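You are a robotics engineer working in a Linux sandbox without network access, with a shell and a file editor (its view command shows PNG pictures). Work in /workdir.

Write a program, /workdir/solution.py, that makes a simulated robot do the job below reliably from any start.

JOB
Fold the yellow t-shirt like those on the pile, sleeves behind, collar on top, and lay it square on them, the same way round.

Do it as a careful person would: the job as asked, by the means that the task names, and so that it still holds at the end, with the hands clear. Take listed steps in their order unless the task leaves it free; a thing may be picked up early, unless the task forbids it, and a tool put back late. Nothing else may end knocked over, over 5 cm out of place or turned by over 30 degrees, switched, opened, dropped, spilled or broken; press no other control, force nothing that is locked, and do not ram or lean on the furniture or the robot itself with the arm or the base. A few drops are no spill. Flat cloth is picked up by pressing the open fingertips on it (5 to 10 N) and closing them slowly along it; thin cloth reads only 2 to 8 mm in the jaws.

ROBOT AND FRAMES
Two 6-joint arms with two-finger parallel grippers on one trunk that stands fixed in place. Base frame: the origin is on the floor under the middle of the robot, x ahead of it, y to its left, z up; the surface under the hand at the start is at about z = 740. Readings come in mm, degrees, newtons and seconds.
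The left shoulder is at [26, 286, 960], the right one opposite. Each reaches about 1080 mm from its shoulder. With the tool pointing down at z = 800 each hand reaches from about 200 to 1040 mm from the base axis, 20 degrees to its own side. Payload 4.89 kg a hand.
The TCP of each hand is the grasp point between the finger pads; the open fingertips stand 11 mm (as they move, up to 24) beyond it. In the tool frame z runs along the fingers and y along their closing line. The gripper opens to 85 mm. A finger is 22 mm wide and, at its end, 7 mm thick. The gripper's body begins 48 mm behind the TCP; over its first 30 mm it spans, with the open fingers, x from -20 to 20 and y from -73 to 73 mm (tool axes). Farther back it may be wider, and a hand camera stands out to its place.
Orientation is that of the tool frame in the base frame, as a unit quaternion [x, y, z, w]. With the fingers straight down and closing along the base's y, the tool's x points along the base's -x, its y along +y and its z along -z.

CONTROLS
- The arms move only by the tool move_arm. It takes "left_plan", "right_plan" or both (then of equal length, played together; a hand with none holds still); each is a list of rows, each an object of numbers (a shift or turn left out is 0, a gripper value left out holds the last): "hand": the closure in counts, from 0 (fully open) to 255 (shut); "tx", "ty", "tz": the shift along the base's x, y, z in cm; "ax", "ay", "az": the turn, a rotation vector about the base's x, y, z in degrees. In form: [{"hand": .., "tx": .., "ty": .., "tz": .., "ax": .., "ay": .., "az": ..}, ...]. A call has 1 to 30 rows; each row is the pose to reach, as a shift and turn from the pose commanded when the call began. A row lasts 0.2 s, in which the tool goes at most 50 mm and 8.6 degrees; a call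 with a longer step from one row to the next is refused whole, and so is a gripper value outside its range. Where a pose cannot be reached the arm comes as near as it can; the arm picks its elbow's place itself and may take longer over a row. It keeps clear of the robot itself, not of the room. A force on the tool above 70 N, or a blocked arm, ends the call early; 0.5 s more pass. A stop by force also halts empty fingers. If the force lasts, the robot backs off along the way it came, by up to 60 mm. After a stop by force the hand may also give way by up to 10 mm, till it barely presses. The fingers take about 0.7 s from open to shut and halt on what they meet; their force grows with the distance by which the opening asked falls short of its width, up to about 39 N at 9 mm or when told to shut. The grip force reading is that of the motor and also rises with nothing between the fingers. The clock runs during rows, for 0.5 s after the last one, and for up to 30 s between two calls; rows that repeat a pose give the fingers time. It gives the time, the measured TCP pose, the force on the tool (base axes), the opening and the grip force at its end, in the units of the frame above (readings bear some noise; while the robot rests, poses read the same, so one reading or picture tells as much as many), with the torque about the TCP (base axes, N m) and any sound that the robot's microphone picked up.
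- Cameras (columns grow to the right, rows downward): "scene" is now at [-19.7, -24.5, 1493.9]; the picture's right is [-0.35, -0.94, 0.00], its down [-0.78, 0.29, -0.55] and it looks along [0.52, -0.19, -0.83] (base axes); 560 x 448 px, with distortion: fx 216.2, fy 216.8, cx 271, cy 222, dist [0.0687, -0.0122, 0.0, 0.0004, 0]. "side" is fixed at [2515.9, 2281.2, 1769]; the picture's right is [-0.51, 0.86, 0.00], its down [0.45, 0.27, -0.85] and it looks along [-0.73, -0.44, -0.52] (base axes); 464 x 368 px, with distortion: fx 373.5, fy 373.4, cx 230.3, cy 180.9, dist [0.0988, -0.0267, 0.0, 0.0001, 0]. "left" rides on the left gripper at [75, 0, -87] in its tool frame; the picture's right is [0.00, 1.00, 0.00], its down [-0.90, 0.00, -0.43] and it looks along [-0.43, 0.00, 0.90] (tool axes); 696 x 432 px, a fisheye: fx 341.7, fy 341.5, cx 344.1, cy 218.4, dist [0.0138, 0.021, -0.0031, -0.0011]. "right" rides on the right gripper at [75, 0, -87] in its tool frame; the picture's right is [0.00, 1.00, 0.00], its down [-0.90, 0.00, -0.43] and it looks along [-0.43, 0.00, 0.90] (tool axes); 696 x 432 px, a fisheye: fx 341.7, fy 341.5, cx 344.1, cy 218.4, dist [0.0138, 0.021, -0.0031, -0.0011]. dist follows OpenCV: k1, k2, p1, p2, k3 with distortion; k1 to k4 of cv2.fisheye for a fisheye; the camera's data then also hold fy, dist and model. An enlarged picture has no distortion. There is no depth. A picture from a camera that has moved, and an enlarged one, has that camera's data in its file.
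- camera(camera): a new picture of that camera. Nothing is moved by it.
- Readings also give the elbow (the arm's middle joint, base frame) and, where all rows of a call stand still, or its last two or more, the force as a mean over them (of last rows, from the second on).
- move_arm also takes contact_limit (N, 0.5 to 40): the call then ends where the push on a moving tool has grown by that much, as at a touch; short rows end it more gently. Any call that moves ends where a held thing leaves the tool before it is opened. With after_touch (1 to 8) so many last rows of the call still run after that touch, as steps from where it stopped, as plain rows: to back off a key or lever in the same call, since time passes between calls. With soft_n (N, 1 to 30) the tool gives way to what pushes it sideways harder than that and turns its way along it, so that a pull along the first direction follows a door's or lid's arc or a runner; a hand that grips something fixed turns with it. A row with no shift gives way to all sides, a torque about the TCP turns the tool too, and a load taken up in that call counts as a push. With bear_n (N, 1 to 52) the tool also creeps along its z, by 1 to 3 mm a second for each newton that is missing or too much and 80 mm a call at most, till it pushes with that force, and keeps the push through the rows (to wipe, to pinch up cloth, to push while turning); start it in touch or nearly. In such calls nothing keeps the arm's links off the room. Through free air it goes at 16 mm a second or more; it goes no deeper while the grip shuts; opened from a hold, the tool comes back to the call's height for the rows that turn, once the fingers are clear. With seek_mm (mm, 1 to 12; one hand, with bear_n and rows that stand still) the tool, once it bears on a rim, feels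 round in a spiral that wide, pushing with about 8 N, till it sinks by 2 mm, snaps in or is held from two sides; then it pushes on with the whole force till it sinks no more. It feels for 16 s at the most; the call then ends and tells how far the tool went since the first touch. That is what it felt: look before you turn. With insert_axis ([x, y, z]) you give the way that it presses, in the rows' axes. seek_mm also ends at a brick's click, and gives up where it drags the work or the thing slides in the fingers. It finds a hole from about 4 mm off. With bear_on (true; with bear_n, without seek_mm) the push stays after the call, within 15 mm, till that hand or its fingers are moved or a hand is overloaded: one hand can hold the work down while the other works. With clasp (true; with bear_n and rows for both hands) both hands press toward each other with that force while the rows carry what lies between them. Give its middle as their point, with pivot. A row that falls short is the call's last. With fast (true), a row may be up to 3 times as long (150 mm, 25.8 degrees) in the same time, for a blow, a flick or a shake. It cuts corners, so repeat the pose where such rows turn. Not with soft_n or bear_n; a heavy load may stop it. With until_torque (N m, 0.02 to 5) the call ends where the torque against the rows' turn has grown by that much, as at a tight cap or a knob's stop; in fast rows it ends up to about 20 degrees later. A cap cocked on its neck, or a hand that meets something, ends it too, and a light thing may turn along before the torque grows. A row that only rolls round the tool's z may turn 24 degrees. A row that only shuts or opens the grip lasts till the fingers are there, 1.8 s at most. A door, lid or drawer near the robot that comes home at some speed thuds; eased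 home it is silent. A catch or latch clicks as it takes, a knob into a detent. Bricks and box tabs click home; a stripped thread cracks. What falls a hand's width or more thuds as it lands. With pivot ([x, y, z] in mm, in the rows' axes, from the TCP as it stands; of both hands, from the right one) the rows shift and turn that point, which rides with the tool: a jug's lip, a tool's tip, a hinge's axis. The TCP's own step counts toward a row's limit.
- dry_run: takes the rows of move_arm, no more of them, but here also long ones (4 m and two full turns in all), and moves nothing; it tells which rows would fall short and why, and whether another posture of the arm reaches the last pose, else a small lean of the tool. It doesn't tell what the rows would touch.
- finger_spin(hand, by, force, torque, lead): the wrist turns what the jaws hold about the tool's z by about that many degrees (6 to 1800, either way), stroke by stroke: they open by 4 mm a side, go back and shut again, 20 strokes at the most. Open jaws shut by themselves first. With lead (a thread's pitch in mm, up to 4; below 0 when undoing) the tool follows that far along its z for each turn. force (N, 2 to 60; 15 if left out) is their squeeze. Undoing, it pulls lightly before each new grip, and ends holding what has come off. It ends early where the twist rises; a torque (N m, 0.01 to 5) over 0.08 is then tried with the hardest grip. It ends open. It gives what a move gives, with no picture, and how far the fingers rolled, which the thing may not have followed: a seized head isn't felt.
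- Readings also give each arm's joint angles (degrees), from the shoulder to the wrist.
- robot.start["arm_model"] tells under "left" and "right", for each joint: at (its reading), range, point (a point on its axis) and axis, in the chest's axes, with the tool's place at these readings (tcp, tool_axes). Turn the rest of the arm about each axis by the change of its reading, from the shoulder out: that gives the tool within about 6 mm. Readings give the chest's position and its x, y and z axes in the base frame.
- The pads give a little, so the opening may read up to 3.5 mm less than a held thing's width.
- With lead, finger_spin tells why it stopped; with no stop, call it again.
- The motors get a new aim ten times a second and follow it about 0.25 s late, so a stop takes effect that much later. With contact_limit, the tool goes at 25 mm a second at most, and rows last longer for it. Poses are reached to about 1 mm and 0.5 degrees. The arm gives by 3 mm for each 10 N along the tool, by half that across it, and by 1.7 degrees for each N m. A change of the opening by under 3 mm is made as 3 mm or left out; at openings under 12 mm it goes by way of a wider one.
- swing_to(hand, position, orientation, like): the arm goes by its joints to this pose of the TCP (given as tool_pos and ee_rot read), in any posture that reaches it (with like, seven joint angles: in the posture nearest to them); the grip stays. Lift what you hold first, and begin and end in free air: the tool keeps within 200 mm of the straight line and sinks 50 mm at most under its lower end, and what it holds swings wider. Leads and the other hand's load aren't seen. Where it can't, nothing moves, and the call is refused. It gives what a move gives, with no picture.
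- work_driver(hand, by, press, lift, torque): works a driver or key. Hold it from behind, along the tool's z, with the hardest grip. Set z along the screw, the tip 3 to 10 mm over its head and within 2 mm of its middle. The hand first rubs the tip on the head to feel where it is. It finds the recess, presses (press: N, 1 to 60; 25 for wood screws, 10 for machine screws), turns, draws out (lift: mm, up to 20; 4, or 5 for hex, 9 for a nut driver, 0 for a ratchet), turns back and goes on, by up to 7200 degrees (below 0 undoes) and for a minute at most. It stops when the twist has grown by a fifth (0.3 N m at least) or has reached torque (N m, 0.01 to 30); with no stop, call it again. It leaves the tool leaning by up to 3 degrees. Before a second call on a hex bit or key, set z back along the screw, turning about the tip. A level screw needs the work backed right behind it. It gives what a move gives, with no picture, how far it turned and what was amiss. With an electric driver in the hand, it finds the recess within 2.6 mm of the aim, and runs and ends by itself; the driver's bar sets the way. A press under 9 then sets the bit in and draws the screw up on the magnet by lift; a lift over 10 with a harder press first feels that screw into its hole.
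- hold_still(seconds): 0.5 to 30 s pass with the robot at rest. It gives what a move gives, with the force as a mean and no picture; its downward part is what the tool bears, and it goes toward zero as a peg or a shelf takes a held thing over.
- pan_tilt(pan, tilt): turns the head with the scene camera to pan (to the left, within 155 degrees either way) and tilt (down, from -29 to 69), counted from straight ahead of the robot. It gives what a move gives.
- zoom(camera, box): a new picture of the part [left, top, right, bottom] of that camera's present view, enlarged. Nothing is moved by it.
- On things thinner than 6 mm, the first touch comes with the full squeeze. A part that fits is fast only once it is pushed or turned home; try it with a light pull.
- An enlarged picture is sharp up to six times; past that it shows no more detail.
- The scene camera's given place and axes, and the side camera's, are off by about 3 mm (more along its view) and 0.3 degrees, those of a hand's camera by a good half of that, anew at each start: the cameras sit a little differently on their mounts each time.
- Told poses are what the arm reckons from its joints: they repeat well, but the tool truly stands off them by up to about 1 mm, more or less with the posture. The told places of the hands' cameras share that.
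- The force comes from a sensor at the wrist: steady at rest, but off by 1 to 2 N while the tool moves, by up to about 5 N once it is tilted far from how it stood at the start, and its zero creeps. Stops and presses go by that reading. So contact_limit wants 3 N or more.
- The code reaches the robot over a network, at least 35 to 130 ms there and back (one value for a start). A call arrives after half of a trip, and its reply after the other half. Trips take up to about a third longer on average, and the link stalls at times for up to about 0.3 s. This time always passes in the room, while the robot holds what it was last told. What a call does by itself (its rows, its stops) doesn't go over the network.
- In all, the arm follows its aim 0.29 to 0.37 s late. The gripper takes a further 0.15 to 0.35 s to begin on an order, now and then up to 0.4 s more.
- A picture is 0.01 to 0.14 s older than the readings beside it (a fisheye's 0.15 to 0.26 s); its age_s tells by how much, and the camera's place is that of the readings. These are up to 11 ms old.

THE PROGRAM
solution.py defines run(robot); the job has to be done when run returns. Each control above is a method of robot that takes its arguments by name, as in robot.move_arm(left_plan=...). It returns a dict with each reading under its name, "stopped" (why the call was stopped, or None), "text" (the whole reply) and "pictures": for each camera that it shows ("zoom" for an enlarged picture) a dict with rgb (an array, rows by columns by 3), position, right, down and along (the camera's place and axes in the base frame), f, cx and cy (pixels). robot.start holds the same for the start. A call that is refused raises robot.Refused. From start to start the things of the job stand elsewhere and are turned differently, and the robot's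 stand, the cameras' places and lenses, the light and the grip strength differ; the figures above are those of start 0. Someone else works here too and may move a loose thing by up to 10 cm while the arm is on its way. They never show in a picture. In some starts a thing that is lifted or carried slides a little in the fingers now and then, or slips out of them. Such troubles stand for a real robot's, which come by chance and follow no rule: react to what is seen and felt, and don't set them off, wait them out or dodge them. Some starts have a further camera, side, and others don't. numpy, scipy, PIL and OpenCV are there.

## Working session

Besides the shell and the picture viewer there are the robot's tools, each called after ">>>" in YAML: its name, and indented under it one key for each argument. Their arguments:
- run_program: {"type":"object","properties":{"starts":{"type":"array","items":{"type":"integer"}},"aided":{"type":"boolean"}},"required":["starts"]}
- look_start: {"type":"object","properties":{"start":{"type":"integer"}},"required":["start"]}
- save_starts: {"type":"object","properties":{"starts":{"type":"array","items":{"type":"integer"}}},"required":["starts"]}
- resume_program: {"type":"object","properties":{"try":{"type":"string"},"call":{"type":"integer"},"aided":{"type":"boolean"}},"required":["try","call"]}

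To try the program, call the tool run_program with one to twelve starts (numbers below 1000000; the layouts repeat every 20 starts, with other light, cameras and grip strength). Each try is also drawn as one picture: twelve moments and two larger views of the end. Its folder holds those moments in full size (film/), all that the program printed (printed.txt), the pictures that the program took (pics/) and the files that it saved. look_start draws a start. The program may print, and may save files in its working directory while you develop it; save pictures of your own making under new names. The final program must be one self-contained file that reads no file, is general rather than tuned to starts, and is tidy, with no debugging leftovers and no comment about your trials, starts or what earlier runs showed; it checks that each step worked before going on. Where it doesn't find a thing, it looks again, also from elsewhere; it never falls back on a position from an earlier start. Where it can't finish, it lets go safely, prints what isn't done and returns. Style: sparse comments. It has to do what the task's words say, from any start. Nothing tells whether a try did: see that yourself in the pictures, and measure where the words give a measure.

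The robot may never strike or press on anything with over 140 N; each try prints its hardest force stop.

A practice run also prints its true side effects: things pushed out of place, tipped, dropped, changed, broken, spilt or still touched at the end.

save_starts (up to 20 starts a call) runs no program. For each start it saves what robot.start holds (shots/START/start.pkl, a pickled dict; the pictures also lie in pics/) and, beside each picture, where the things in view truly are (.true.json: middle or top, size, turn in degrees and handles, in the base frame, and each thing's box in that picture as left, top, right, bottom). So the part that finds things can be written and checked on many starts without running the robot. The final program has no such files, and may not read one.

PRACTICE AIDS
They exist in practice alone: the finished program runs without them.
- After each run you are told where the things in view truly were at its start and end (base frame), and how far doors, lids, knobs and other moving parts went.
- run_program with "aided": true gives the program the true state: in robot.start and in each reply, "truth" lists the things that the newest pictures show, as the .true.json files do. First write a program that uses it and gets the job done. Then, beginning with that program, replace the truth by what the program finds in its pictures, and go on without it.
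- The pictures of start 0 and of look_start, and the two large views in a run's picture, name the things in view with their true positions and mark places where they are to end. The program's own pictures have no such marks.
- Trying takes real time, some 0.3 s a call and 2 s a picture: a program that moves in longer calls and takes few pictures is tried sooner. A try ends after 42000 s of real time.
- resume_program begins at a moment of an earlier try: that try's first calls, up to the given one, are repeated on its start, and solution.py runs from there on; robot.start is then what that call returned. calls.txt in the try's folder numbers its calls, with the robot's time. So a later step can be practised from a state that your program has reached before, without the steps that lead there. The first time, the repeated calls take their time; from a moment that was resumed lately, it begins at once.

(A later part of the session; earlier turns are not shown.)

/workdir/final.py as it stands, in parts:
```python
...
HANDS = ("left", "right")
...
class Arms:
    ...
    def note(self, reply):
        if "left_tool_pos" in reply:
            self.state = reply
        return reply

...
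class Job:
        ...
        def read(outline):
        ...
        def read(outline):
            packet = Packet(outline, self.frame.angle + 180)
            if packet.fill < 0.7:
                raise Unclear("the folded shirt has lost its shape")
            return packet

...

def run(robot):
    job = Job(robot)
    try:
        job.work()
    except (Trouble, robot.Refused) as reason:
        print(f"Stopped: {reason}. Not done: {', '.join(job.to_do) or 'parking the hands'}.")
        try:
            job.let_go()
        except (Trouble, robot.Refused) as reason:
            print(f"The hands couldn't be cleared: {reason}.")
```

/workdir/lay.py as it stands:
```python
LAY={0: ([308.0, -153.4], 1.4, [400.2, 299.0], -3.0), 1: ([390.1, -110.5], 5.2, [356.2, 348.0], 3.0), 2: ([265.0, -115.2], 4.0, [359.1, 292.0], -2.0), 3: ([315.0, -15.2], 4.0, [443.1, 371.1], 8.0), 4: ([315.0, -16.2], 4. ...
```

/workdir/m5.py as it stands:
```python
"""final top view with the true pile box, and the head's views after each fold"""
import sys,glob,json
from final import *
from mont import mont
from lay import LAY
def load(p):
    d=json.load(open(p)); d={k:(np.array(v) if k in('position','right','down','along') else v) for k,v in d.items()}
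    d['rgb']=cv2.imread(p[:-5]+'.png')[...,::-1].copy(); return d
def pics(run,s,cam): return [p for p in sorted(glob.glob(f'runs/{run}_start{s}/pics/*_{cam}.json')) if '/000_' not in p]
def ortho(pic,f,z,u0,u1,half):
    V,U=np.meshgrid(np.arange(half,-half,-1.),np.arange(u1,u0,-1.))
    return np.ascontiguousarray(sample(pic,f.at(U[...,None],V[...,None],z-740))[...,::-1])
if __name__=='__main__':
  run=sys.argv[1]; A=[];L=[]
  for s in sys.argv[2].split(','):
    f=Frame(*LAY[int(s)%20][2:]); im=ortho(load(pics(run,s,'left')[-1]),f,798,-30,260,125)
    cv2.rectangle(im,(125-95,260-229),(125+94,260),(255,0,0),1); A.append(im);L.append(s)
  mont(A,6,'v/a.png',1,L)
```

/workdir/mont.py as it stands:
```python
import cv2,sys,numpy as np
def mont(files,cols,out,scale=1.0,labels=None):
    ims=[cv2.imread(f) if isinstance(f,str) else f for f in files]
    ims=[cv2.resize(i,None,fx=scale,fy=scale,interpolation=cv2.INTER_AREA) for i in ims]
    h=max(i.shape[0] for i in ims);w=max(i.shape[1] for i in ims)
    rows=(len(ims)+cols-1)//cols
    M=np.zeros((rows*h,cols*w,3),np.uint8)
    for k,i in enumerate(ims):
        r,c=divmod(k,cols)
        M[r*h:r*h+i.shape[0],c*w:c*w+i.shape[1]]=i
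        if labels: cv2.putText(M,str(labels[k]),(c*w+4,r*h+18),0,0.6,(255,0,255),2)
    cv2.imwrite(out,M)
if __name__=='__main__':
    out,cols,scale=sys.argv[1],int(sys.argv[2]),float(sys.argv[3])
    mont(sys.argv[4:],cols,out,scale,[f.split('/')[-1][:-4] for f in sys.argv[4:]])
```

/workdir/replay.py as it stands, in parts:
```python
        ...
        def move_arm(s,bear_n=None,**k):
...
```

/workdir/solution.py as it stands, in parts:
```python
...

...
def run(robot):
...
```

>>> run_program:
  starts: [400,404,405,407,412,414,416,419,435,455,475,495]

```text
start 400: the program ran to its end; ended at 154 s after 151 calls; force stops 0; side effects: none; picture: runs/059_start400/film.png
truly, at the start (base frame, mm): yellow t-shirt middle [528.0, -148.0, 742.0], its own corners (two of the hem, then the upper outer ends) [[755.0, 24.0, 742.0], [763.0, -309.0, 742.0], [420.0, -403.0, 743.0], [407.0, 101.0, 743.0]], the middle of its top edge [325.0, -153.0, 742.0], 100% lying open; jam jar middle [543.0, -509.0, 773.0], turned -90.0 degrees; jam jar middle [543.0, -595.0, 773.0], turned -90.0 degrees; jam jar middle [464.0, -552.0, 773.0], turned -90.0 degrees; jam jar middle [464.0, -638.0, 773.0], turned -90.0 degrees; jar clip middle [388.0, -514.0, 760.0], turned -84.0 degrees; folded t-shirt middle [514.0, 293.0, 771.0], turned -93.0 degrees; jam jar middle [543.0, -681.0, 773.0], turned -90.0 degrees; folded t-shirt middle [524.0, 294.0, 750.0], turned -95.0 degrees; jar clip middle [388.0, -610.0, 760.0], turned -94.0 degrees; jar clip middle [309.0, -562.0, 760.0], turned -97.0 degrees; washing basket middle [790.0, 265.0, 777.0], turned -88.0 degrees; jar clip middle [388.0, -706.0, 760.0], turned -81.0 degrees; jar clip middle [309.0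, -658.0, 760.0], turned -87.0 degrees
truly, at the end (base frame, mm): yellow t-shirt middle [513.0, 296.0, 793.0], its own corners (two of the hem, then the upper outer ends) [[599.0, 339.0, 785.0], [607.0, 246.0, 791.0], [560.0, 351.0, 791.0], [575.0, 245.0, 801.0]], the middle of its top edge [632.0, 293.0, 779.0], 28% lying open; folded t-shirt middle [514.0, 293.0, 771.0], turned -93.0 degrees; folded t-shirt middle [524.0, 294.0, 750.0], turned -95.0 degrees; jam jar middle [543.0, -509.0, 773.0], turned -90.0 degrees; washing basket middle [790.0, 265.0, 777.0], turned -88.0 degrees; jam jar middle [464.0, -552.0, 773.0], turned -90.0 degrees; jam jar middle [543.0, -595.0, 773.0], turned -90.0 degrees; jar clip middle [388.0, -514.0, 760.0], turned -84.0 degrees; jam jar middle [464.0, -638.0, 773.0], turned -90.0 degrees; jam jar middle [543.0, -681.0, 773.0], turned -90.0 degrees; jar clip middle [388.0, -610.0, 760.0], turned -94.0 degrees; jar clip middle [309.0, -562.0, 760.0], turned -97.0 degrees
The shirt measures 232 x 178 mm, the pile 218 x 177 mm; edges within 16 mm, turned by 1 degrees.

start 404: the program ran to its end; ended at 172 s after 145 calls; force stops 0; side effects: none; picture: runs/059_start404/film.png
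truly, at the start (base frame, mm): yellow t-shirt middle [534.0, 0.0, 742.0], its own corners (two of the hem, then the upper outer ends) [[753.0, 182.0, 742.0], [777.0, -150.0, 742.0], [437.0, -260.0, 743.0], [402.0, 243.0, 743.0]], the middle of its top edge [332.0, -15.0, 742.0], 100% lying open; folded t-shirt middle [528.0, 377.0, 771.0], turned -82.0 degrees; folded t-shirt middle [540.0, 387.0, 750.0], turned -85.0 degrees; jam jar middle [593.0, -409.0, 773.0], turned -90.0 degrees; jam jar middle [514.0, -452.0, 773.0], turned -90.0 degrees; jam jar middle [593.0, -495.0, 773.0], turned -90.0 degrees; jar clip middle [438.0, -414.0, 760.0], turned -84.0 degrees; washing basket middle [840.0, 365.0, 777.0], turned -88.0 degrees; jam jar middle [514.0, -538.0, 773.0], turned -90.0 degrees; jam jar middle [593.0, -581.0, 773.0], turned -90.0 degrees; jar clip middle [438.0, -510.0, 760.0], turned -94.0 degrees
truly, at the end (base frame, mm): yellow t-shirt middle [526.0, 377.0, 793.0], its own corners (two of the hem, then the upper outer ends) [[611.0, 437.0, 790.0], [619.0, 345.0, 786.0], [574.0, 435.0, 796.0], [579.0, 335.0, 791.0]], the middle of its top edge [644.0, 394.0, 780.0], 28% lying open; jam jar middle [593.0, -409.0, 773.0], turned -90.0 degrees; folded t-shirt middle [528.0, 377.0, 771.0], turned -82.0 degrees; folded t-shirt middle [540.0, 387.0, 750.0], turned -85.0 degrees; jam jar middle [514.0, -452.0, 773.0], turned -90.0 degrees; jam jar middle [593.0, -495.0, 773.0], turned -90.0 degrees; jar clip middle [438.0, -414.0, 760.0], turned -84.0 degrees; jam jar middle [514.0, -538.0, 773.0], turned -90.0 degrees; jam jar middle [593.0, -581.0, 773.0], turned -90.0 degrees; jar clip middle [438.0, -510.0, 760.0], turned -94.0 degrees; washing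 basket middle [840.0, 365.0, 777.0], turned -88.0 degrees; jar clip middle [359.0, -462.0, 760.0], turned -97.0 degrees; jar clip middle [438.0, -606.0, 760.0], turned -81.0 degrees; jar clip middle [359.0, -558.0, 760.0], turned -87.0 degrees
The shirt measures 229 x 182 mm, the pile 220 x 178 mm; edges within 11 mm, turned by 0 degrees.

start 405: the program ran to its end; ended at 177 s after 147 calls; force stops 0; side effects: none; picture: runs/059_start405/film.png
truly, at the start (base frame, mm): yellow t-shirt middle [540.0, 2.0, 742.0], its own corners (two of the hem, then the upper outer ends) [[758.0, 185.0, 742.0], [783.0, -147.0, 742.0], [444.0, -259.0, 743.0], [407.0, 245.0, 743.0]], the middle of its top edge [338.0, -14.0, 742.0], 100% lying open; jam jar middle [593.0, -359.0, 773.0], turned -90.0 degrees; folded t-shirt middle [546.0, 440.0, 771.0], turned -88.0 degrees; jar clip middle [438.0, -364.0, 760.0], turned -84.0 degrees; jam jar middle [514.0, -402.0, 773.0], turned -90.0 degrees; folded t-shirt middle [556.0, 444.0, 750.0], turned -91.0 degrees; jam jar middle [593.0, -445.0, 773.0], turned -90.0 degrees; jar clip middle [359.0, -412.0, 760.0], turned -97.0 degrees; jar clip middle [438.0, -460.0, 760.0], turned -94.0 degrees; jam jar middle [514.0, -488.0, 773.0], turned -90.0 degrees
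truly, at the end (base frame, mm): yellow t-shirt middle [536.0, 443.0, 793.0], its own corners (two of the hem, then the upper outer ends) [[630.0, 497.0, 793.0], [628.0, 402.0, 789.0], [607.0, 485.0, 802.0], [567.0, 378.0, 791.0]], the middle of its top edge [653.0, 465.0, 783.0], 27% lying open; jam jar middle [593.0, -359.0, 773.0], turned -90.0 degrees; jam jar middle [514.0, -402.0, 773.0], turned -90.0 degrees; jam jar middle [593.0, -445.0, 773.0], turned -90.0 degrees; folded t-shirt middle [546.0, 440.0, 771.0], turned -88.0 degrees; folded t-shirt middle [556.0, 444.0, 750.0], turned -91.0 degrees; jam jar middle [514.0, -488.0, 773.0], turned -90.0 degrees; jar clip middle [438.0, -364.0, 760.0], turned -84.0 degrees; jam jar middle [593.0, -531.0, 773.0], turned -90.0 degrees; jar clip middle [438.0, -460.0, 760.0], turned -94.0 degrees; jar clip middle [359.0, -412.0, 760.0], turned -97.0 degrees; washing basket middle [840.0, 415.0, 777.0], turned -88.0 degrees; jar clip middle [438.0, -556.0, 760.0], turned -81.0 degrees; jar clip middle [359.0, -508.0, 760.0], turned -87.0 degrees
The shirt measures 233 x 176 mm, the pile 218 x 177 mm; edges within 13 mm, turned by 3 degrees.

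start 407: the program ran to its end; ended at 166 s after 143 calls; force stops 0; side effects: none; picture: runs/059_start407/film.png
truly, at the start (base frame, mm): yellow t-shirt middle [584.0, 0.0, 742.0], its own corners (two of the hem, then the upper outer ends) [[803.0, 182.0, 742.0], [827.0, -150.0, 742.0], [487.0, -260.0, 743.0], [452.0, 243.0, 743.0]], the middle of its top edge [382.0, -15.0, 742.0], 100% lying open; jam jar middle [643.0, -409.0, 773.0], turned -90.0 degrees; folded t-shirt middle [522.0, 381.0, 771.0], turned -88.0 degrees; folded t-shirt middle [532.0, 386.0, 750.0], turned -91.0 degrees; jam jar middle [564.0, -452.0, 773.0], turned -90.0 degrees; jam jar middle [643.0, -495.0, 773.0], turned -90.0 degrees; jar clip middle [488.0, -414.0, 760.0], turned -84.0 degrees; jam jar middle [564.0, -538.0, 773.0], turned -90.0 degrees; washing basket middle [890.0, 365.0, 777.0], turned -88.0 degrees; jam jar middle [643.0, -581.0, 773.0], turned -90.0 degrees; jar clip middle [488.0, -510.0, 760.0], turned -94.0 degrees; jar clip middle [409.0, -462.0, 760.0], turned -97.0 degrees
truly, at the end (base frame, mm): yellow t-shirt middle [512.0, 380.0, 794.0], its own corners (two of the hem, then the upper outer ends) [[605.0, 430.0, 787.0], [610.0, 356.0, 790.0], [546.0, 440.0, 796.0], [564.0, 325.0, 794.0]], the middle of its top edge [629.0, 367.0, 783.0], 27% lying open; jam jar middle [643.0, -409.0, 773.0], turned -90.0 degrees; folded t-shirt middle [522.0, 381.0, 771.0], turned -88.0 degrees; jam jar middle [564.0, -452.0, 773.0], turned -90.0 degrees; folded t-shirt middle [532.0, 386.0, 750.0], turned -91.0 degrees; jar clip middle [488.0, -414.0, 760.0], turned -84.0 degrees; jam jar middle [643.0, -495.0, 773.0], turned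 -90.0 degrees; jam jar middle [564.0, -538.0, 773.0], turned -90.0 degrees; jar clip middle [488.0, -510.0, 760.0], turned -94.0 degrees; jar clip middle [409.0, -462.0, 760.0], turned -97.0 degrees; jam jar middle [643.0, -581.0, 773.0], turned -90.0 degrees; washing basket middle [890.0, 365.0, 777.0], turned -88.0 degrees; jar clip middle [409.0, -558.0, 760.0], turned -87.0 degrees; jar clip middle [488.0, -606.0, 760.0], turned -81.0 degrees
The shirt measures 227 x 178 mm, the pile 218 x 177 mm; edges within 7 mm, turned by -1 degrees.

start 412: the program ran to its end; ended at 172 s after 150 calls; force stops 0; side effects: none; picture: runs/059_start412/film.png
truly, at the start (base frame, mm): yellow t-shirt middle [544.0, -67.0, 742.0], its own corners (two of the hem, then the upper outer ends) [[755.0, 126.0, 742.0], [793.0, -205.0, 742.0], [459.0, -330.0, 743.0], [401.0, 171.0, 743.0]], the middle of its top edge [343.0, -90.0, 742.0], 100% lying open; jam jar middle [593.0, -409.0, 773.0], turned -90.0 degrees; jam jar middle [593.0, -495.0, 773.0], turned -90.0 degrees; jam jar middle [514.0, -452.0, 773.0], turned -90.0 degrees; washing basket middle [840.0, 365.0, 777.0], turned -88.0 degrees; jar clip middle [438.0, -414.0, 760.0], turned -84.0 degrees; jam jar middle [514.0, -538.0, 773.0], turned -90.0 degrees; jam jar middle [593.0, -581.0, 773.0], turned -90.0 degrees; jar clip middle [438.0, -510.0, 760.0], turned -94.0 degrees; folded t-shirt middle [422.0, 374.0, 771.0], turned -98.0 degrees; folded t-shirt middle [432.0, 371.0, 750.0], turned -100.0 degrees; jar clip middle [359.0, -462.0, 760.0], turned -97.0 degrees; jar clip middle [438.0, -606.0, 760.0], turned -81.0 degrees; jar clip middle [359.0, -558.0, 760.0], turned -87.0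 degrees
truly, at the end (base frame, mm): yellow t-shirt middle [410.0, 386.0, 794.0], its own corners (two of the hem, then the upper outer ends) [[499.0, 403.0, 785.0], [491.0, 314.0, 786.0], [468.0, 428.0, 791.0], [452.0, 331.0, 805.0]], the middle of its top edge [527.0, 390.0, 783.0], 27% lying open; jam jar middle [593.0, -409.0, 773.0], turned -90.0 degrees; jam jar middle [514.0, -452.0, 773.0], turned -90.0 degrees; jam jar middle [593.0, -495.0, 773.0], turned -90.0 degrees; folded t-shirt middle [422.0, 374.0, 771.0], turned -98.0 degrees; jar clip middle [438.0, -414.0, 760.0], turned -84.0 degrees; folded t-shirt middle [432.0, 371.0, 750.0], turned -100.0 degrees; jam jar middle [514.0, -538.0, 773.0], turned -90.0 degrees; jam jar middle [593.0, -581.0, 773.0], turned -90.0 degrees; jar clip middle [438.0, -510.0, 760.0], turned -94.0 degrees; washing basket middle [840.0, 365.0, 777.0], turned -88.0 degrees; jar clip middle [359.0, -462.0, 760.0], turned -97.0 degrees; jar clip middle [438.0, -606.0, 760.0], turned -81.0 degrees; jar clip middle [359.0, -558.0, 760.0], turned -87.0 degrees
The shirt measures 229 x 179 mm, the pile 218 x 177 mm; edges within 17 mm, turned by 1 degrees.

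start 414: the program ran to its end; ended at 181 s after 151 calls; force stops 0; side effects: none; picture: runs/059_start414/film.png
truly, at the start (base frame, mm): yellow t-shirt middle [568.0, 45.0, 742.0], its own corners (two of the hem, then the upper outer ends) [[768.0, 248.0, 742.0], [824.0, -80.0, 742.0], [497.0, -223.0, 743.0], [412.0, 275.0, 743.0]], the middle of its top edge [368.0, 11.0, 742.0], 100% lying open; folded t-shirt middle [528.0, 469.0, 771.0], turned -86.0 degrees; folded t-shirt middle [541.0, 476.0, 750.0], turned -88.0 degrees; jam jar middle [643.0, -309.0, 773.0], turned -90.0 degrees; jar clip middle [488.0, -313.0, 760.0], turned -84.0 degrees; washing basket middle [890.0, 465.0, 777.0], turned -88.0 degrees; jam jar middle [564.0, -352.0, 773.0], turned -90.0 degrees; jar clip middle [409.0, -362.0, 760.0], turned -97.0 degrees; jam jar middle [643.0, -395.0, 773.0], turned -90.0 degrees; jar clip middle [488.0, -410.0, 760.0], turned -94.0 degrees; jam jar middle [564.0, -438.0, 773.0], turned -90.0 degrees
truly, at the end (base frame, mm): yellow t-shirt middle [527.0, 468.0, 794.0], its own corners (two of the hem, then the upper outer ends) [[600.0, 523.0, 783.0], [609.0, 443.0, 786.0], [587.0, 510.0, 794.0], [570.0, 413.0, 797.0]], the middle of its top edge [649.0, 478.0, 774.0], 29% lying open; jam jar middle [564.0, -352.0, 773.0], turned -90.0 degrees; jam jar middle [643.0, -309.0, 773.0], turned -90.0 degrees; jam jar middle [643.0, -395.0, 773.0], turned -90.0 degrees; jam jar middle [564.0, -438.0, 773.0], turned -90.0 degrees; jar clip middle [488.0, -313.0, 760.0], turned -84.0 degrees; jar clip middle [488.0, -410.0, 760.0], turned -94.0 degrees; jam jar middle [643.0, -481.0, 773.0], turned -90.0 degrees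; folded t-shirt middle [528.0, 469.0, 771.0], turned -86.0 degrees; folded t-shirt middle [541.0, 476.0, 750.0], turned -88.0 degrees; jar clip middle [409.0, -362.0, 760.0], turned -97.0 degrees; jar clip middle [488.0, -506.0, 760.0], turned -81.0 degrees; jar clip middle [409.0, -458.0, 760.0], turned -87.0 degrees; washing basket middle [890.0, 465.0, 777.0], turned -88.0 degrees; cooker rack middle [520.0, -680.0, 761.0], turned -90.0 degrees; leaflet middle [819.0, -680.0, 873.0], turned -90.0 degrees
The shirt measures 228 x 186 mm, the pile 218 x 177 mm; edges within 12 mm, turned by 2 degrees.

start 416: the program ran to its end; ended at 166 s after 142 calls; force stops 0; side effects: none; picture: runs/059_start416/film.png
truly, at the start (base frame, mm): yellow t-shirt middle [645.0, -53.0, 742.0], its own corners (two of the hem, then the upper outer ends) [[876.0, 114.0, 742.0], [877.0, -219.0, 742.0], [531.0, -306.0, 743.0], [530.0, 199.0, 743.0]], the middle of its top edge [442.0, -53.0, 742.0], 100% lying open; jam jar middle [693.0, -409.0, 773.0], turned -90.0 degrees; jar clip middle [538.0, -414.0, 760.0], turned -84.0 degrees; jam jar middle [614.0, -452.0, 773.0], turned -90.0 degrees; jam jar middle [693.0, -495.0, 773.0], turned -90.0 degrees; folded t-shirt middle [659.0, 362.0, 771.0], turned -94.0 degrees; folded t-shirt middle [669.0, 361.0, 750.0], turned -97.0 degrees; jar clip middle [459.0, -462.0, 760.0], turned -97.0 degrees; jar clip middle [538.0, -510.0, 760.0], turned -94.0 degrees; jam jar middle [614.0, -538.0, 773.0], turned -90.0 degrees; jam jar middle [693.0, -581.0, 773.0], turned -90.0 degrees; jar clip middle [459.0, -558.0, 760.0], turned -87.0 degrees; jar clip middle [538.0, -606.0, 760.0], turned -81.0 degrees
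truly, at the end (base frame, mm): yellow t-shirt middle [659.0, 363.0, 793.0], its own corners (two of the hem, then the upper outer ends) [[750.0, 413.0, 787.0], [740.0, 321.0, 784.0], [708.0, 395.0, 800.0], [695.0, 303.0, 792.0]], the middle of its top edge [779.0, 351.0, 777.0], 28% lying open; folded t-shirt middle [659.0, 362.0, 771.0], turned -94.0 degrees; jam jar middle [693.0, -409.0, 773.0], turned -90.0 degrees; jam jar middle [614.0, -452.0, 773.0], turned -90.0 degrees; jar clip middle [538.0, -414.0, 760.0], turned -84.0 degrees; folded t-shirt middle [669.0, 361.0, 750.0], turned -97.0 degrees; jam jar middle [693.0, -495.0, 773.0], turned -90.0 degrees; jar clip middle [538.0, -510.0, 760.0], turned -94.0 degrees; jar clip middle [459.0, -462.0, 760.0], turned -97.0 degrees; jam jar middle [614.0, -538.0, 773.0], turned -90.0 degrees; jam jar middle [693.0, -581.0, 773.0], turned -90.0 degrees; jar clip middle [459.0, -558.0, 760.0], turned -87.0 degrees; jar clip middle [538.0, -606.0, 760.0], turned -81.0 degrees; washing basket middle [940.0, 365.0, 777.0], turned -88.0 degrees
The shirt measures 230 x 183 mm, the pile 219 x 177 mm; edges within 12 mm, turned by -1 degrees.

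start 419: the program ran to its end; ended at 173 s after 145 calls; force stops 0; side effects: none; picture: runs/059_start419/film.png
truly, at the start (base frame, mm): yellow t-shirt middle [513.0, -17.0, 742.0], its own corners (two of the hem, then the upper outer ends) [[730.0, 168.0, 742.0], [757.0, -163.0, 742.0], [419.0, -277.0, 743.0], [378.0, 226.0, 743.0]], the middle of its top edge [311.0, -33.0, 742.0], 100% lying open; washing basket middle [790.0, 415.0, 777.0], turned -88.0 degrees; jam jar middle [543.0, -359.0, 773.0], turned -90.0 degrees; folded t-shirt middle [466.0, 426.0, 771.0], turned -96.0 degrees; jam jar middle [464.0, -402.0, 773.0], turned -90.0 degrees; jar clip middle [388.0, -364.0, 760.0], turned -84.0 degrees; folded t-shirt middle [475.0, 423.0, 750.0], turned -98.0 degrees; jam jar middle [543.0, -445.0, 773.0], turned -90.0 degrees; jam jar middle [464.0, -488.0, 773.0], turned -90.0 degrees
truly, at the end (base frame, mm): yellow t-shirt middle [459.0, 431.0, 795.0], its own corners (two of the hem, then the upper outer ends) [[552.0, 453.0, 783.0], [536.0, 377.0, 784.0], [531.0, 469.0, 803.0], [485.0, 374.0, 799.0]], the middle of its top edge [575.0, 438.0, 783.0], 27% lying open; jam jar middle [543.0, -359.0, 773.0], turned -90.0 degrees; jam jar middle [543.0, -445.0, 773.0], turned -90.0 degrees; jam jar middle [464.0, -402.0, 773.0], turned -90.0 degrees; folded t-shirt middle [466.0, 426.0, 771.0], turned -96.0 degrees; folded t-shirt middle [475.0, 423.0, 750.0], turned -98.0 degrees; jam jar middle [464.0, -488.0, 773.0], turned -90.0 degrees; jam jar middle [543.0, -531.0, 773.0], turned -90.0 degrees; washing basket middle [790.0, 415.0, 777.0], turned -88.0 degrees; jar clip middle [388.0, -364.0, 760.0],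 turned -84.0 degrees; jar clip middle [388.0, -460.0, 760.0], turned -94.0 degrees; jar clip middle [309.0, -412.0, 760.0], turned -97.0 degrees; jar clip middle [388.0, -556.0, 760.0], turned -81.0 degrees; jar clip middle [309.0, -508.0, 760.0], turned -87.0 degrees
The shirt measures 230 x 179 mm, the pile 219 x 177 mm; edges within 13 mm, turned by 1 degrees.

start 435: the program ran to its end; ended at 177 s after 152 calls; force stops 0; side effects: none; picture: runs/059_start435/film.png
truly, at the start (base frame, mm): yellow t-shirt middle [534.0, -50.0, 742.0], its own corners (two of the hem, then the upper outer ends) [[753.0, 132.0, 742.0], [777.0, -200.0, 742.0], [437.0, -310.0, 743.0], [402.0, 193.0, 743.0]], the middle of its top edge [332.0, -64.0, 742.0], 100% lying open; jam jar middle [593.0, -459.0, 773.0], turned -90.0 degrees; jar clip middle [438.0, -464.0, 760.0], turned -84.0 degrees; jam jar middle [514.0, -502.0, 773.0], turned -90.0 degrees; folded t-shirt middle [554.0, 338.0, 771.0], turned -85.0 degrees; jam jar middle [593.0, -545.0, 773.0], turned -90.0 degrees; washing basket middle [840.0, 315.0, 777.0], turned -88.0 degrees; folded t-shirt middle [566.0, 346.0, 750.0], turned -87.0 degrees; jar clip middle [359.0, -512.0, 760.0], turned -97.0 degrees; jar clip middle [438.0, -560.0, 760.0], turned -94.0 degrees; jam jar middle [514.0, -588.0, 773.0], turned -90.0 degrees; jam jar middle [593.0, -631.0, 773.0], turned -90.0 degrees; jar clip middle [359.0, -608.0, 760.0], turned -87.0 degrees; jar clip middle [438.0, -656.0, 760.0], turned -81.0 degrees
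truly, at the end (base frame, mm): yellow t-shirt middle [550.0, 340.0, 795.0], its own corners (two of the hem, then the upper outer ends) [[628.0, 381.0, 787.0], [627.0, 326.0, 789.0], [603.0, 398.0, 795.0], [602.0, 290.0, 793.0]], the middle of its top edge [672.0, 352.0, 777.0], 26% lying open; folded t-shirt middle [554.0, 338.0, 771.0], turned -85.0 degrees; folded t-shirt middle [566.0, 346.0, 750.0], turned -87.0 degrees; jam jar middle [593.0, -459.0, 773.0], turned -90.0 degrees; jam jar middle [514.0, -502.0, 773.0], turned -90.0 degrees; jam jar middle [593.0, -545.0, 773.0], turned -90.0 degrees; jar clip middle [438.0, -464.0, 760.0], turned -84.0 degrees; washing basket middle [840.0, 315.0, 777.0], turned -88.0 degrees; jam jar middle [514.0, -588.0, 773.0], turned -90.0 degrees; jar clip middle [438.0, -560.0, 760.0], turned -94.0 degrees; jam jar middle [593.0, -631.0, 773.0], turned -90.0 degrees; jar clip middle [359.0, -512.0, 760.0], turned -97.0 degrees; jar clip middle [438.0, -656.0, 760.0], turned -81.0 degrees; jar clip middle [359.0, -608.0, 760.0], turned -87.0 degrees
The shirt measures 231 x 170 mm, the pile 219 x 177 mm; edges within 13 mm, turned by 3 degrees.

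start 455: the program ran to its end; ended at 187 s after 153 calls; force stops 0; side effects: none; picture: runs/059_start455/film.png
truly, at the start (base frame, mm): yellow t-shirt middle [534.0, -50.0, 742.0], its own corners (two of the hem, then the upper outer ends) [[753.0, 132.0, 742.0], [777.0, -200.0, 742.0], [437.0, -310.0, 743.0], [402.0, 193.0, 743.0]], the middle of its top edge [332.0, -65.0, 742.0], 100% lying open; folded t-shirt middle [554.0, 338.0, 771.0], turned -85.0 degrees; jam jar middle [593.0, -459.0, 773.0], turned -90.0 degrees; folded t-shirt middle [566.0, 346.0, 750.0], turned -87.0 degrees; jar clip middle [438.0, -464.0, 760.0], turned -84.0 degrees; jam jar middle [514.0, -502.0, 773.0], turned -90.0 degrees; jam jar middle [593.0, -545.0, 773.0], turned -90.0 degrees; jar clip middle [359.0, -512.0, 760.0], turned -97.0 degrees; jar clip middle [438.0, -560.0, 760.0], turned -94.0 degrees; jam jar middle [514.0, -588.0, 773.0], turned -90.0 degrees; washing basket middle [840.0, 315.0, 777.0], turned -88.0 degrees; jam jar middle [593.0, -631.0, 773.0], turned -90.0 degrees; jar clip middle [359.0, -608.0, 760.0], turned -87.0 degrees; jar clip middle [438.0, -656.0, 760.0], turned -81.0 degrees
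truly, at the end (base frame, mm): yellow t-shirt middle [550.0, 346.0, 794.0], its own corners (two of the hem, then the upper outer ends) [[630.0, 400.0, 788.0], [629.0, 312.0, 796.0], [585.0, 391.0, 795.0], [603.0, 294.0, 791.0]], the middle of its top edge [670.0, 367.0, 777.0], 27% lying open; folded t-shirt middle [554.0, 338.0, 771.0], turned -85.0 degrees; folded t-shirt middle [566.0, 346.0, 750.0], turned -87.0 degrees; jam jar middle [593.0, -459.0, 773.0], turned -90.0 degrees; jam jar middle [514.0, -502.0, 773.0], turned -90.0 degrees; jam jar middle [593.0, -545.0, 773.0], turned -90.0 degrees; jar clip middle [438.0, -464.0, 760.0], turned -84.0 degrees; washing basket middle [840.0, 315.0, 777.0], turned -88.0 degrees; jam jar middle [514.0, -588.0, 773.0], turned -90.0 degrees; jar clip middle [438.0, -560.0, 760.0], turned -94.0 degrees; jam jar middle [593.0, -631.0, 773.0], turned -90.0 degrees; jar clip middle [359.0, -512.0, 760.0], turned -97.0 degrees; jar clip middle [438.0, -656.0, 760.0], turned -81.0 degrees; jar clip middle [359.0, -608.0, 760.0], turned -87.0 degrees
The shirt measures 227 x 173 mm, the pile 218 x 177 mm; edges within 12 mm, turned by 3 degrees.

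start 475: the program ran to its end; ended at 166 s after 149 calls; force stops 0; side effects: none; picture: runs/059_start475/film.png
truly, at the start (base frame, mm): yellow t-shirt middle [534.0, -50.0, 742.0], its own corners (two of the hem, then the upper outer ends) [[753.0, 132.0, 742.0], [777.0, -200.0, 742.0], [437.0, -310.0, 743.0], [402.0, 193.0, 743.0]], the middle of its top edge [332.0, -65.0, 742.0], 100% lying open; jam jar middle [593.0, -459.0, 773.0], turned -90.0 degrees; jam jar middle [593.0, -545.0, 773.0], turned -90.0 degrees; jam jar middle [514.0, -502.0, 773.0], turned -90.0 degrees; jar clip middle [438.0, -464.0, 760.0], turned -84.0 degrees; jam jar middle [514.0, -588.0, 773.0], turned -90.0 degrees; jam jar middle [593.0, -631.0, 773.0], turned -90.0 degrees; jar clip middle [438.0, -560.0, 760.0], turned -94.0 degrees; folded t-shirt middle [554.0, 338.0, 771.0], turned -85.0 degrees; folded t-shirt middle [566.0, 346.0, 750.0], turned -87.0 degrees; jar clip middle [359.0, -512.0, 760.0], turned -97.0 degrees; jar clip middle [438.0, -656.0, 760.0], turned -81.0 degrees; jar clip middle [359.0, -608.0, 760.0], turned -87.0 degrees; washing basket middle [840.0, 315.0, 777.0], turned -88.0 degrees
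truly, at the end (base frame, mm): yellow t-shirt middle [549.0, 345.0, 793.0], its own corners (two of the hem, then the upper outer ends) [[621.0, 398.0, 787.0], [635.0, 324.0, 791.0], [604.0, 393.0, 799.0], [607.0, 301.0, 796.0]], the middle of its top edge [668.0, 362.0, 782.0], 28% lying open; folded t-shirt middle [554.0, 338.0, 771.0], turned -85.0 degrees; folded t-shirt middle [566.0, 346.0, 750.0], turned -87.0 degrees; jam jar middle [593.0, -459.0, 773.0], turned -90.0 degrees; jam jar middle [514.0, -502.0, 773.0], turned -90.0 degrees; jam jar middle [593.0, -545.0, 773.0], turned -90.0 degrees; jar clip middle [438.0, -464.0, 760.0], turned -84.0 degrees; washing basket middle [840.0, 315.0, 777.0], turned -88.0 degrees; jam jar middle [514.0, -588.0, 773.0], turned -90.0 degrees; jar clip middle [438.0, -560.0, 760.0], turned -94.0 degrees; jam jar middle [593.0, -631.0, 773.0], turned -90.0 degrees; jar clip middle [359.0, -512.0, 760.0], turned -97.0 degrees; jar clip middle [438.0, -656.0, 760.0], turned -81.0 degrees; jar clip middle [359.0, -608.0, 760.0], turned -87.0 degrees
The shirt measures 233 x 183 mm, the pile 218 x 177 mm; edges within 14 mm, turned by 3 degrees.

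start 495: the program ran to its end; ended at 171 s after 149 calls; force stops 0; side effects: none; picture: runs/059_start495/film.png
truly, at the start (base frame, mm): yellow t-shirt middle [534.0, -50.0, 742.0], its own corners (two of the hem, then the upper outer ends) [[753.0, 132.0, 742.0], [777.0, -200.0, 742.0], [437.0, -310.0, 743.0], [402.0, 193.0, 743.0]], the middle of its top edge [332.0, -64.0, 742.0], 100% lying open; folded t-shirt middle [554.0, 338.0, 771.0], turned -85.0 degrees; folded t-shirt middle [566.0, 346.0, 750.0], turned -87.0 degrees; jam jar middle [593.0, -459.0, 773.0], turned -90.0 degrees; washing basket middle [840.0, 315.0, 777.0], turned -88.0 degrees; jam jar middle [514.0, -502.0, 773.0], turned -90.0 degrees; jam jar middle [593.0, -545.0, 773.0], turned -90.0 degrees; jar clip middle [438.0, -464.0, 760.0], turned -84.0 degrees; jam jar middle [514.0, -588.0, 773.0], turned -90.0 degrees
truly, at the end (base frame, mm): yellow t-shirt middle [546.0, 343.0, 794.0], its own corners (two of the hem, then the upper outer ends) [[619.0, 381.0, 785.0], [633.0, 300.0, 786.0], [612.0, 380.0, 801.0], [606.0, 291.0, 797.0]], the middle of its top edge [667.0, 358.0, 782.0], 28% lying open; folded t-shirt middle [554.0, 338.0, 771.0], turned -85.0 degrees; folded t-shirt middle [566.0, 346.0, 750.0], turned -87.0 degrees; jam jar middle [593.0, -459.0, 773.0], turned -90.0 degrees; jam jar middle [514.0, -502.0, 773.0], turned -90.0 degrees; jam jar middle [593.0, -545.0, 773.0], turned -90.0 degrees; jar clip middle [438.0, -464.0, 760.0], turned -84.0 degrees; washing basket middle [840.0, 315.0, 777.0], turned -88.0 degrees; jam jar middle [514.0, -588.0, 773.0], turned -90.0 degrees; jar clip middle [438.0, -560.0, 760.0],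 turned -94.0 degrees; jam jar middle [593.0, -631.0, 773.0], turned -90.0 degrees; jar clip middle [359.0, -512.0, 760.0], turned -97.0 degrees; jar clip middle [438.0, -656.0, 760.0], turned -81.0 degrees; jar clip middle [359.0, -608.0, 760.0], turned -87.0 degrees
The shirt measures 234 x 172 mm, the pile 218 x 177 mm; edges within 11 mm, turned by 1 degrees.
```

```bash
cd /workdir && cp final.py solution.py && ls runs/059_start400 && for d in runs/059_start*; do echo "${d##*start}: $(grep stack $d/grip.txt | awk '{printf "%s L%s/%s R%s/%s d%s | ",$3,$4,$5,$6,$7,$8}')"; done
```

```text
calls.txt
film
film.png
grip.txt
pics
printed.txt
solution.py
400: bear L7.2/18.7 R7.6/8.7 d131.3 | play L6.8/15.9 R7.2/7.7 d135.0 | settle L6.8/15.6 R7.2/7.9 d135.0 | play L6.1/13.2 R6.8/5.6 d135.1 | play L4.9/39.7 R6.8/5.8 d135.9 | 
404: bear L6.5/19.1 R6.0/19.1 d132.1 | play L6.0/18.6 R6.0/17.8 d136.2 | settle L6.0/19.0 R6.0/18.7 d136.2 | play L5.2/17.1 R5.2/17.4 d135.9 | play L4.8/16.0 R4.8/16.0 d136.6 | 
405: bear L8.4/21.6 R6.0/19.4 d131.5 | play L7.6/19.7 R6.0/19.1 d136.2 | settle L7.6/19.5 R6.0/17.9 d136.0 | play L7.2/18.4 R5.2/18.0 d136.1 | play L7.2/17.9 R5.2/17.2 d135.4 | 
407: bear L7.1/18.6 R8.5/15.3 d131.6 | play L7.1/17.9 R7.5/14.5 d134.8 | settle L7.1/17.6 R7.5/14.5 d134.8 | play L6.5/15.3 R7.5/14.0 d135.5 | play L6.1/15.1 R7.1/13.9 d134.7 | 
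412: bear L7.9/23.1 R7.3/12.9 d131.9 | play L7.7/21.2 R6.8/11.2 d136.4 | settle L7.7/21.4 R6.8/11.2 d136.4 | play L7.3/20.6 R5.9/9.4 d135.1 | play L6.8/20.3 R4.4/27.0 d135.6 | 
414: bear L7.5/16.9 R7.5/8.9 d131.0 | play L6.8/15.0 R7.2/7.4 d135.0 | settle L6.8/15.4 R7.2/7.2 d134.9 | play L6.5/14.7 R6.5/6.1 d135.8 | play L6.5/13.9 R6.5/5.8 d135.4 | 
416: bear L6.7/23.3 R7.2/11.7 d131.6 | play L6.5/22.7 R6.7/11.4 d135.9 | settle L6.5/22.6 R6.7/11.6 d135.9 | play L6.5/21.3 R6.5/10.2 d135.9 | play L6.0/21.6 R6.0/9.0 d134.9 | 
419: bear L8.5/14.8 R6.8/9.9 d132.3 | play L8.2/13.3 R6.8/8.7 d135.7 | settle L8.2/13.3 R6.8/7.9 d135.5 | play L7.5/11.6 R6.1/6.5 d135.9 | play L7.1/11.4 R4.8/27.8 d135.3 | 
435: bear L6.5/12.2 R5.6/33.0 d131.1 | play L6.5/11.3 R5.3/32.8 d135.6 | settle L6.5/11.4 R5.3/32.9 d135.6 | play L4.8/45.3 R4.8/31.1 d135.3 | play L4.4/44.9 R4.8/30.2 d135.2 | 
455: bear L6.5/14.6 R6.5/13.9 d131.4 | play L4.4/34.0 R6.5/12.9 d135.3 | settle L4.4/34.3 R6.5/13.3 d135.2 | play L3.9/33.7 R4.7/34.0 d134.9 | play L3.6/33.8 R4.4/34.1 d135.4 | 
475: bear L7.7/20.8 R6.4/15.7 d131.1 | play L7.7/19.5 R6.1/14.4 d135.6 | settle L7.7/19.4 R6.1/14.2 d135.4 | play L7.2/19.1 R5.6/13.3 d134.4 | play L6.7/18.5 R4.8/21.6 d135.7 | 
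495: bear L6.7/26.8 R6.7/17.7 d131.7 | play L6.4/25.8 R6.7/17.0 d135.1 | settle L6.4/26.6 R6.7/16.8 d135.0 | play L6.1/25.2 R6.4/16.1 d135.4 | play L6.1/24.6 R6.4/15.7 d135.2 | 
```

```bash
cd /workdir && md5sum solution.py final.py && for ph in fold_first_side fold_second_side fold_across; do echo $ph; for d in runs/059_start*; do echo -n "  ${d##*start}: $(grep $ph $d/grip.txt | awk '{printf "L%s/%s R%s/%s > ",$4,$5,$6,$7}')"; echo; done; done
cat > mksq.py <<'E'
"""solution.py = squeeze experiments from a resumed pinch"""
def make(body):
    s=open('final.py').read(); s=s[:s.index('def run(robot):')]
    s+='''
def show(a,tag): print(tag,*["%s %.1f/%.1f"%(h[0],a.state[h+"_grip_width"],a.state[h+"_gripper_force"]) for h in HANDS],a.state["clock"])
def order(a,*values):
    a.note(a.robot.move_arm(**{h+"_plan":[{"hand":v} for v in values] for h in HANDS})); show(a,str(values))
def run(robot):
    job=Job(robot); a=job.arms; show(a,"start")
'''+body
    open('solution.py','w').write(s)
E
python3 -c "
from mksq import *
make('''    order(a,255,255)
    order(a,250,255,255)
    order(a,243,255,255)
    order(a,234,255,255)
    order(a,222,255,255)
    order(a,210,255,255)
''')"
```

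```text
5e504a1632aa28a861b0f0b9d94d86c0  solution.py
5e504a1632aa28a861b0f0b9d94d86c0  final.py
fold_first_side
  400: L5.3/5.8 R3.4/39.7 > L4.9/5.0 R3.4/39.3 > L4.9/5.0 R3.0/39.9 > 
  404: L5.5/5.3 R2.9/5.0 > L4.8/2.7 R2.9/5.3 > 
  405: L3.6/8.7 R2.8/6.9 > L3.2/7.1 R2.8/6.1 > 
  407: L4.1/19.8 R4.8/5.2 > L4.1/20.1 R4.8/4.5 > 
  412: L4.0/25.9 R3.5/27.3 > L4.0/27.4 R3.5/26.5 > L4.0/26.7 R3.3/26.8 > 
  414: L4.5/4.1 R2.8/24.3 > L4.0/3.1 R2.8/23.9 > 
  416: L4.3/4.3 R3.6/28.8 > L4.1/3.9 R3.1/28.5 > 
  419: L4.1/10.6 R3.1/9.0 > L3.7/9.1 R3.1/8.8 > 
  435: L3.2/44.8 R3.6/45.2 > L3.2/45.0 R3.6/44.7 > 
  455: L3.6/13.6 R2.3/33.9 > L3.1/11.9 R2.3/33.7 > 
  475: L4.0/21.7 R4.5/4.9 > L3.5/21.9 R4.5/5.5 > 
  495: L3.5/7.3 R4.0/12.0 > L3.2/5.9 R4.0/11.7 > 
fold_second_side
  400: L3.0/14.9 R3.0/6.2 > L2.7/14.2 R3.0/6.4 > 
  404: L2.9/8.7 R4.3/8.1 > L2.4/7.7 R3.6/6.6 > 
  405: L4.0/23.8 R4.0/7.1 > L4.0/23.9 R4.0/6.6 > 
  407: L3.7/6.5 R4.1/20.0 > L3.7/6.0 R3.7/20.1 > 
  412: L4.0/26.5 R3.5/26.7 > L3.5/27.2 R3.5/26.9 > 
  414: L4.0/23.8 R4.0/23.8 > L4.0/23.5 R3.2/23.5 > 
  416: L2.9/28.3 R4.1/10.1 > L2.9/28.5 R3.6/9.0 > 
  419: L4.8/6.2 R4.1/27.9 > L4.4/6.0 R3.7/27.9 > 
  435: L3.2/45.5 R3.6/15.1 > L3.2/45.4 R3.2/13.2 > 
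  455: L3.6/9.7 R4.4/11.1 > L3.6/9.1 R3.9/9.8 > 
  475: L4.8/3.7 R4.8/6.4 > L4.8/3.7 R4.5/5.2 > 
  495: L2.4/11.7 R3.5/33.9 > L2.4/12.0 R3.2/33.8 > 
fold_across
  400: L6.5/14.0 R3.4/10.8 > L4.9/40.1 R3.4/10.9 > 
  404: L4.0/4.8 R4.3/5.3 > L4.0/4.7 R3.6/3.6 > 
  405: L4.0/23.6 R4.0/23.2 > L4.0/23.9 R3.2/23.4 > 
  407: L4.4/19.5 R4.8/19.4 > L4.1/20.0 R4.1/19.4 > 
  412: L4.4/8.8 R3.3/27.0 > L4.4/7.5 R2.9/27.4 > 
  414: L4.8/6.7 R3.5/23.6 > L4.8/6.6 R3.2/23.2 > 
  416: L4.1/29.3 R4.3/3.4 > L3.6/28.2 R2.9/29.0 > 
  419: L6.5/4.2 R3.7/6.3 > L3.1/28.1 R3.7/6.0 > 
  435: L4.1/44.4 R5.3/27.9 > L4.1/44.5 R4.4/44.4 > 
  455: L3.6/34.2 R3.6/33.4 > L3.6/33.3 R3.6/33.6 > 
  475: L5.1/4.6 R3.5/21.7 > L5.1/4.5 R3.5/21.7 > 
  495: L4.8/7.9 R4.0/8.4 > L4.8/8.0 R3.5/7.7 > 
```

>>> resume_program:
  try: "055_start415"
  call: 104

```text
start 415: the program ran to its end; ended at 142 s after 6 calls; force stops 0; side effects: child tee is still touched; picture: runs/060_start415/film.png
truly, at the start (base frame, mm): yellow t-shirt middle [534.0, -50.0, 742.0], its own corners (two of the hem, then the upper outer ends) [[753.0, 132.0, 742.0], [777.0, -200.0, 742.0], [437.0, -310.0, 743.0], [402.0, 193.0, 743.0]], the middle of its top edge [332.0, -65.0, 742.0], 100% lying open; folded t-shirt middle [554.0, 338.0, 771.0], turned -85.0 degrees; folded t-shirt middle [566.0, 346.0, 750.0], turned -87.0 degrees; jam jar middle [593.0, -459.0, 773.0], turned -90.0 degrees; jam jar middle [514.0, -502.0, 773.0], turned -90.0 degrees; jar clip middle [438.0, -464.0, 760.0], turned -84.0 degrees; washing basket middle [840.0, 315.0, 777.0], turned -88.0 degrees; jam jar middle [593.0, -545.0, 773.0], turned -90.0 degrees; jam jar middle [514.0, -588.0, 773.0], turned -90.0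 degrees; jar clip middle [438.0, -560.0, 760.0], turned -94.0 degrees; jar clip middle [359.0, -512.0, 760.0], turned -97.0 degrees; jam jar middle [593.0, -631.0, 773.0], turned -90.0 degrees
truly, at the end (base frame, mm): yellow t-shirt middle [419.0, -61.0, 751.0], its own corners (two of the hem, then the upper outer ends) [[313.0, -53.0, 745.0], [318.0, -86.0, 744.0], [391.0, -4.0, 749.0], [392.0, -134.0, 752.0]], the middle of its top edge [310.0, -68.0, 742.0], 24% lying open; folded t-shirt middle [554.0, 338.0, 771.0], turned -85.0 degrees; jar clip middle [438.0, -464.0, 760.0], turned -84.0 degrees; jam jar middle [593.0, -459.0, 773.0], turned -90.0 degrees; folded t-shirt middle [566.0, 346.0, 750.0], turned -87.0 degrees; jam jar middle [514.0, -502.0, 773.0], turned -90.0 degrees; jar clip middle [359.0, -512.0, 760.0], turned -97.0 degrees; jam jar middle [593.0, -545.0, 773.0], turned -90.0 degrees; jar clip middle [438.0, -560.0, 760.0], turned -94.0 degrees
start l 7.7/6.4 r 7.3/8.8 112.1
(255, 255) l 7.7/5.8 r 7.3/9.2 113.2
(250, 255, 255) l 7.7/6.3 r 6.3/17.3 124.2
(243, 255, 255) l 5.2/15.6 r 5.9/16.3 126.6
(234, 255, 255) l 4.9/23.0 r 5.6/23.0 128.3
(222, 255, 255) l 5.2/22.9 r 6.3/10.9 134.9
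(210, 255, 255) l 6.3/7.7 r 7.3/5.3 141.4
```

```bash
cd /workdir && cp final.py solution.py && python3 m5.py 059 400,404,405,407,412,414,416,419,435,455,475,495
```

```text
(no output)
```

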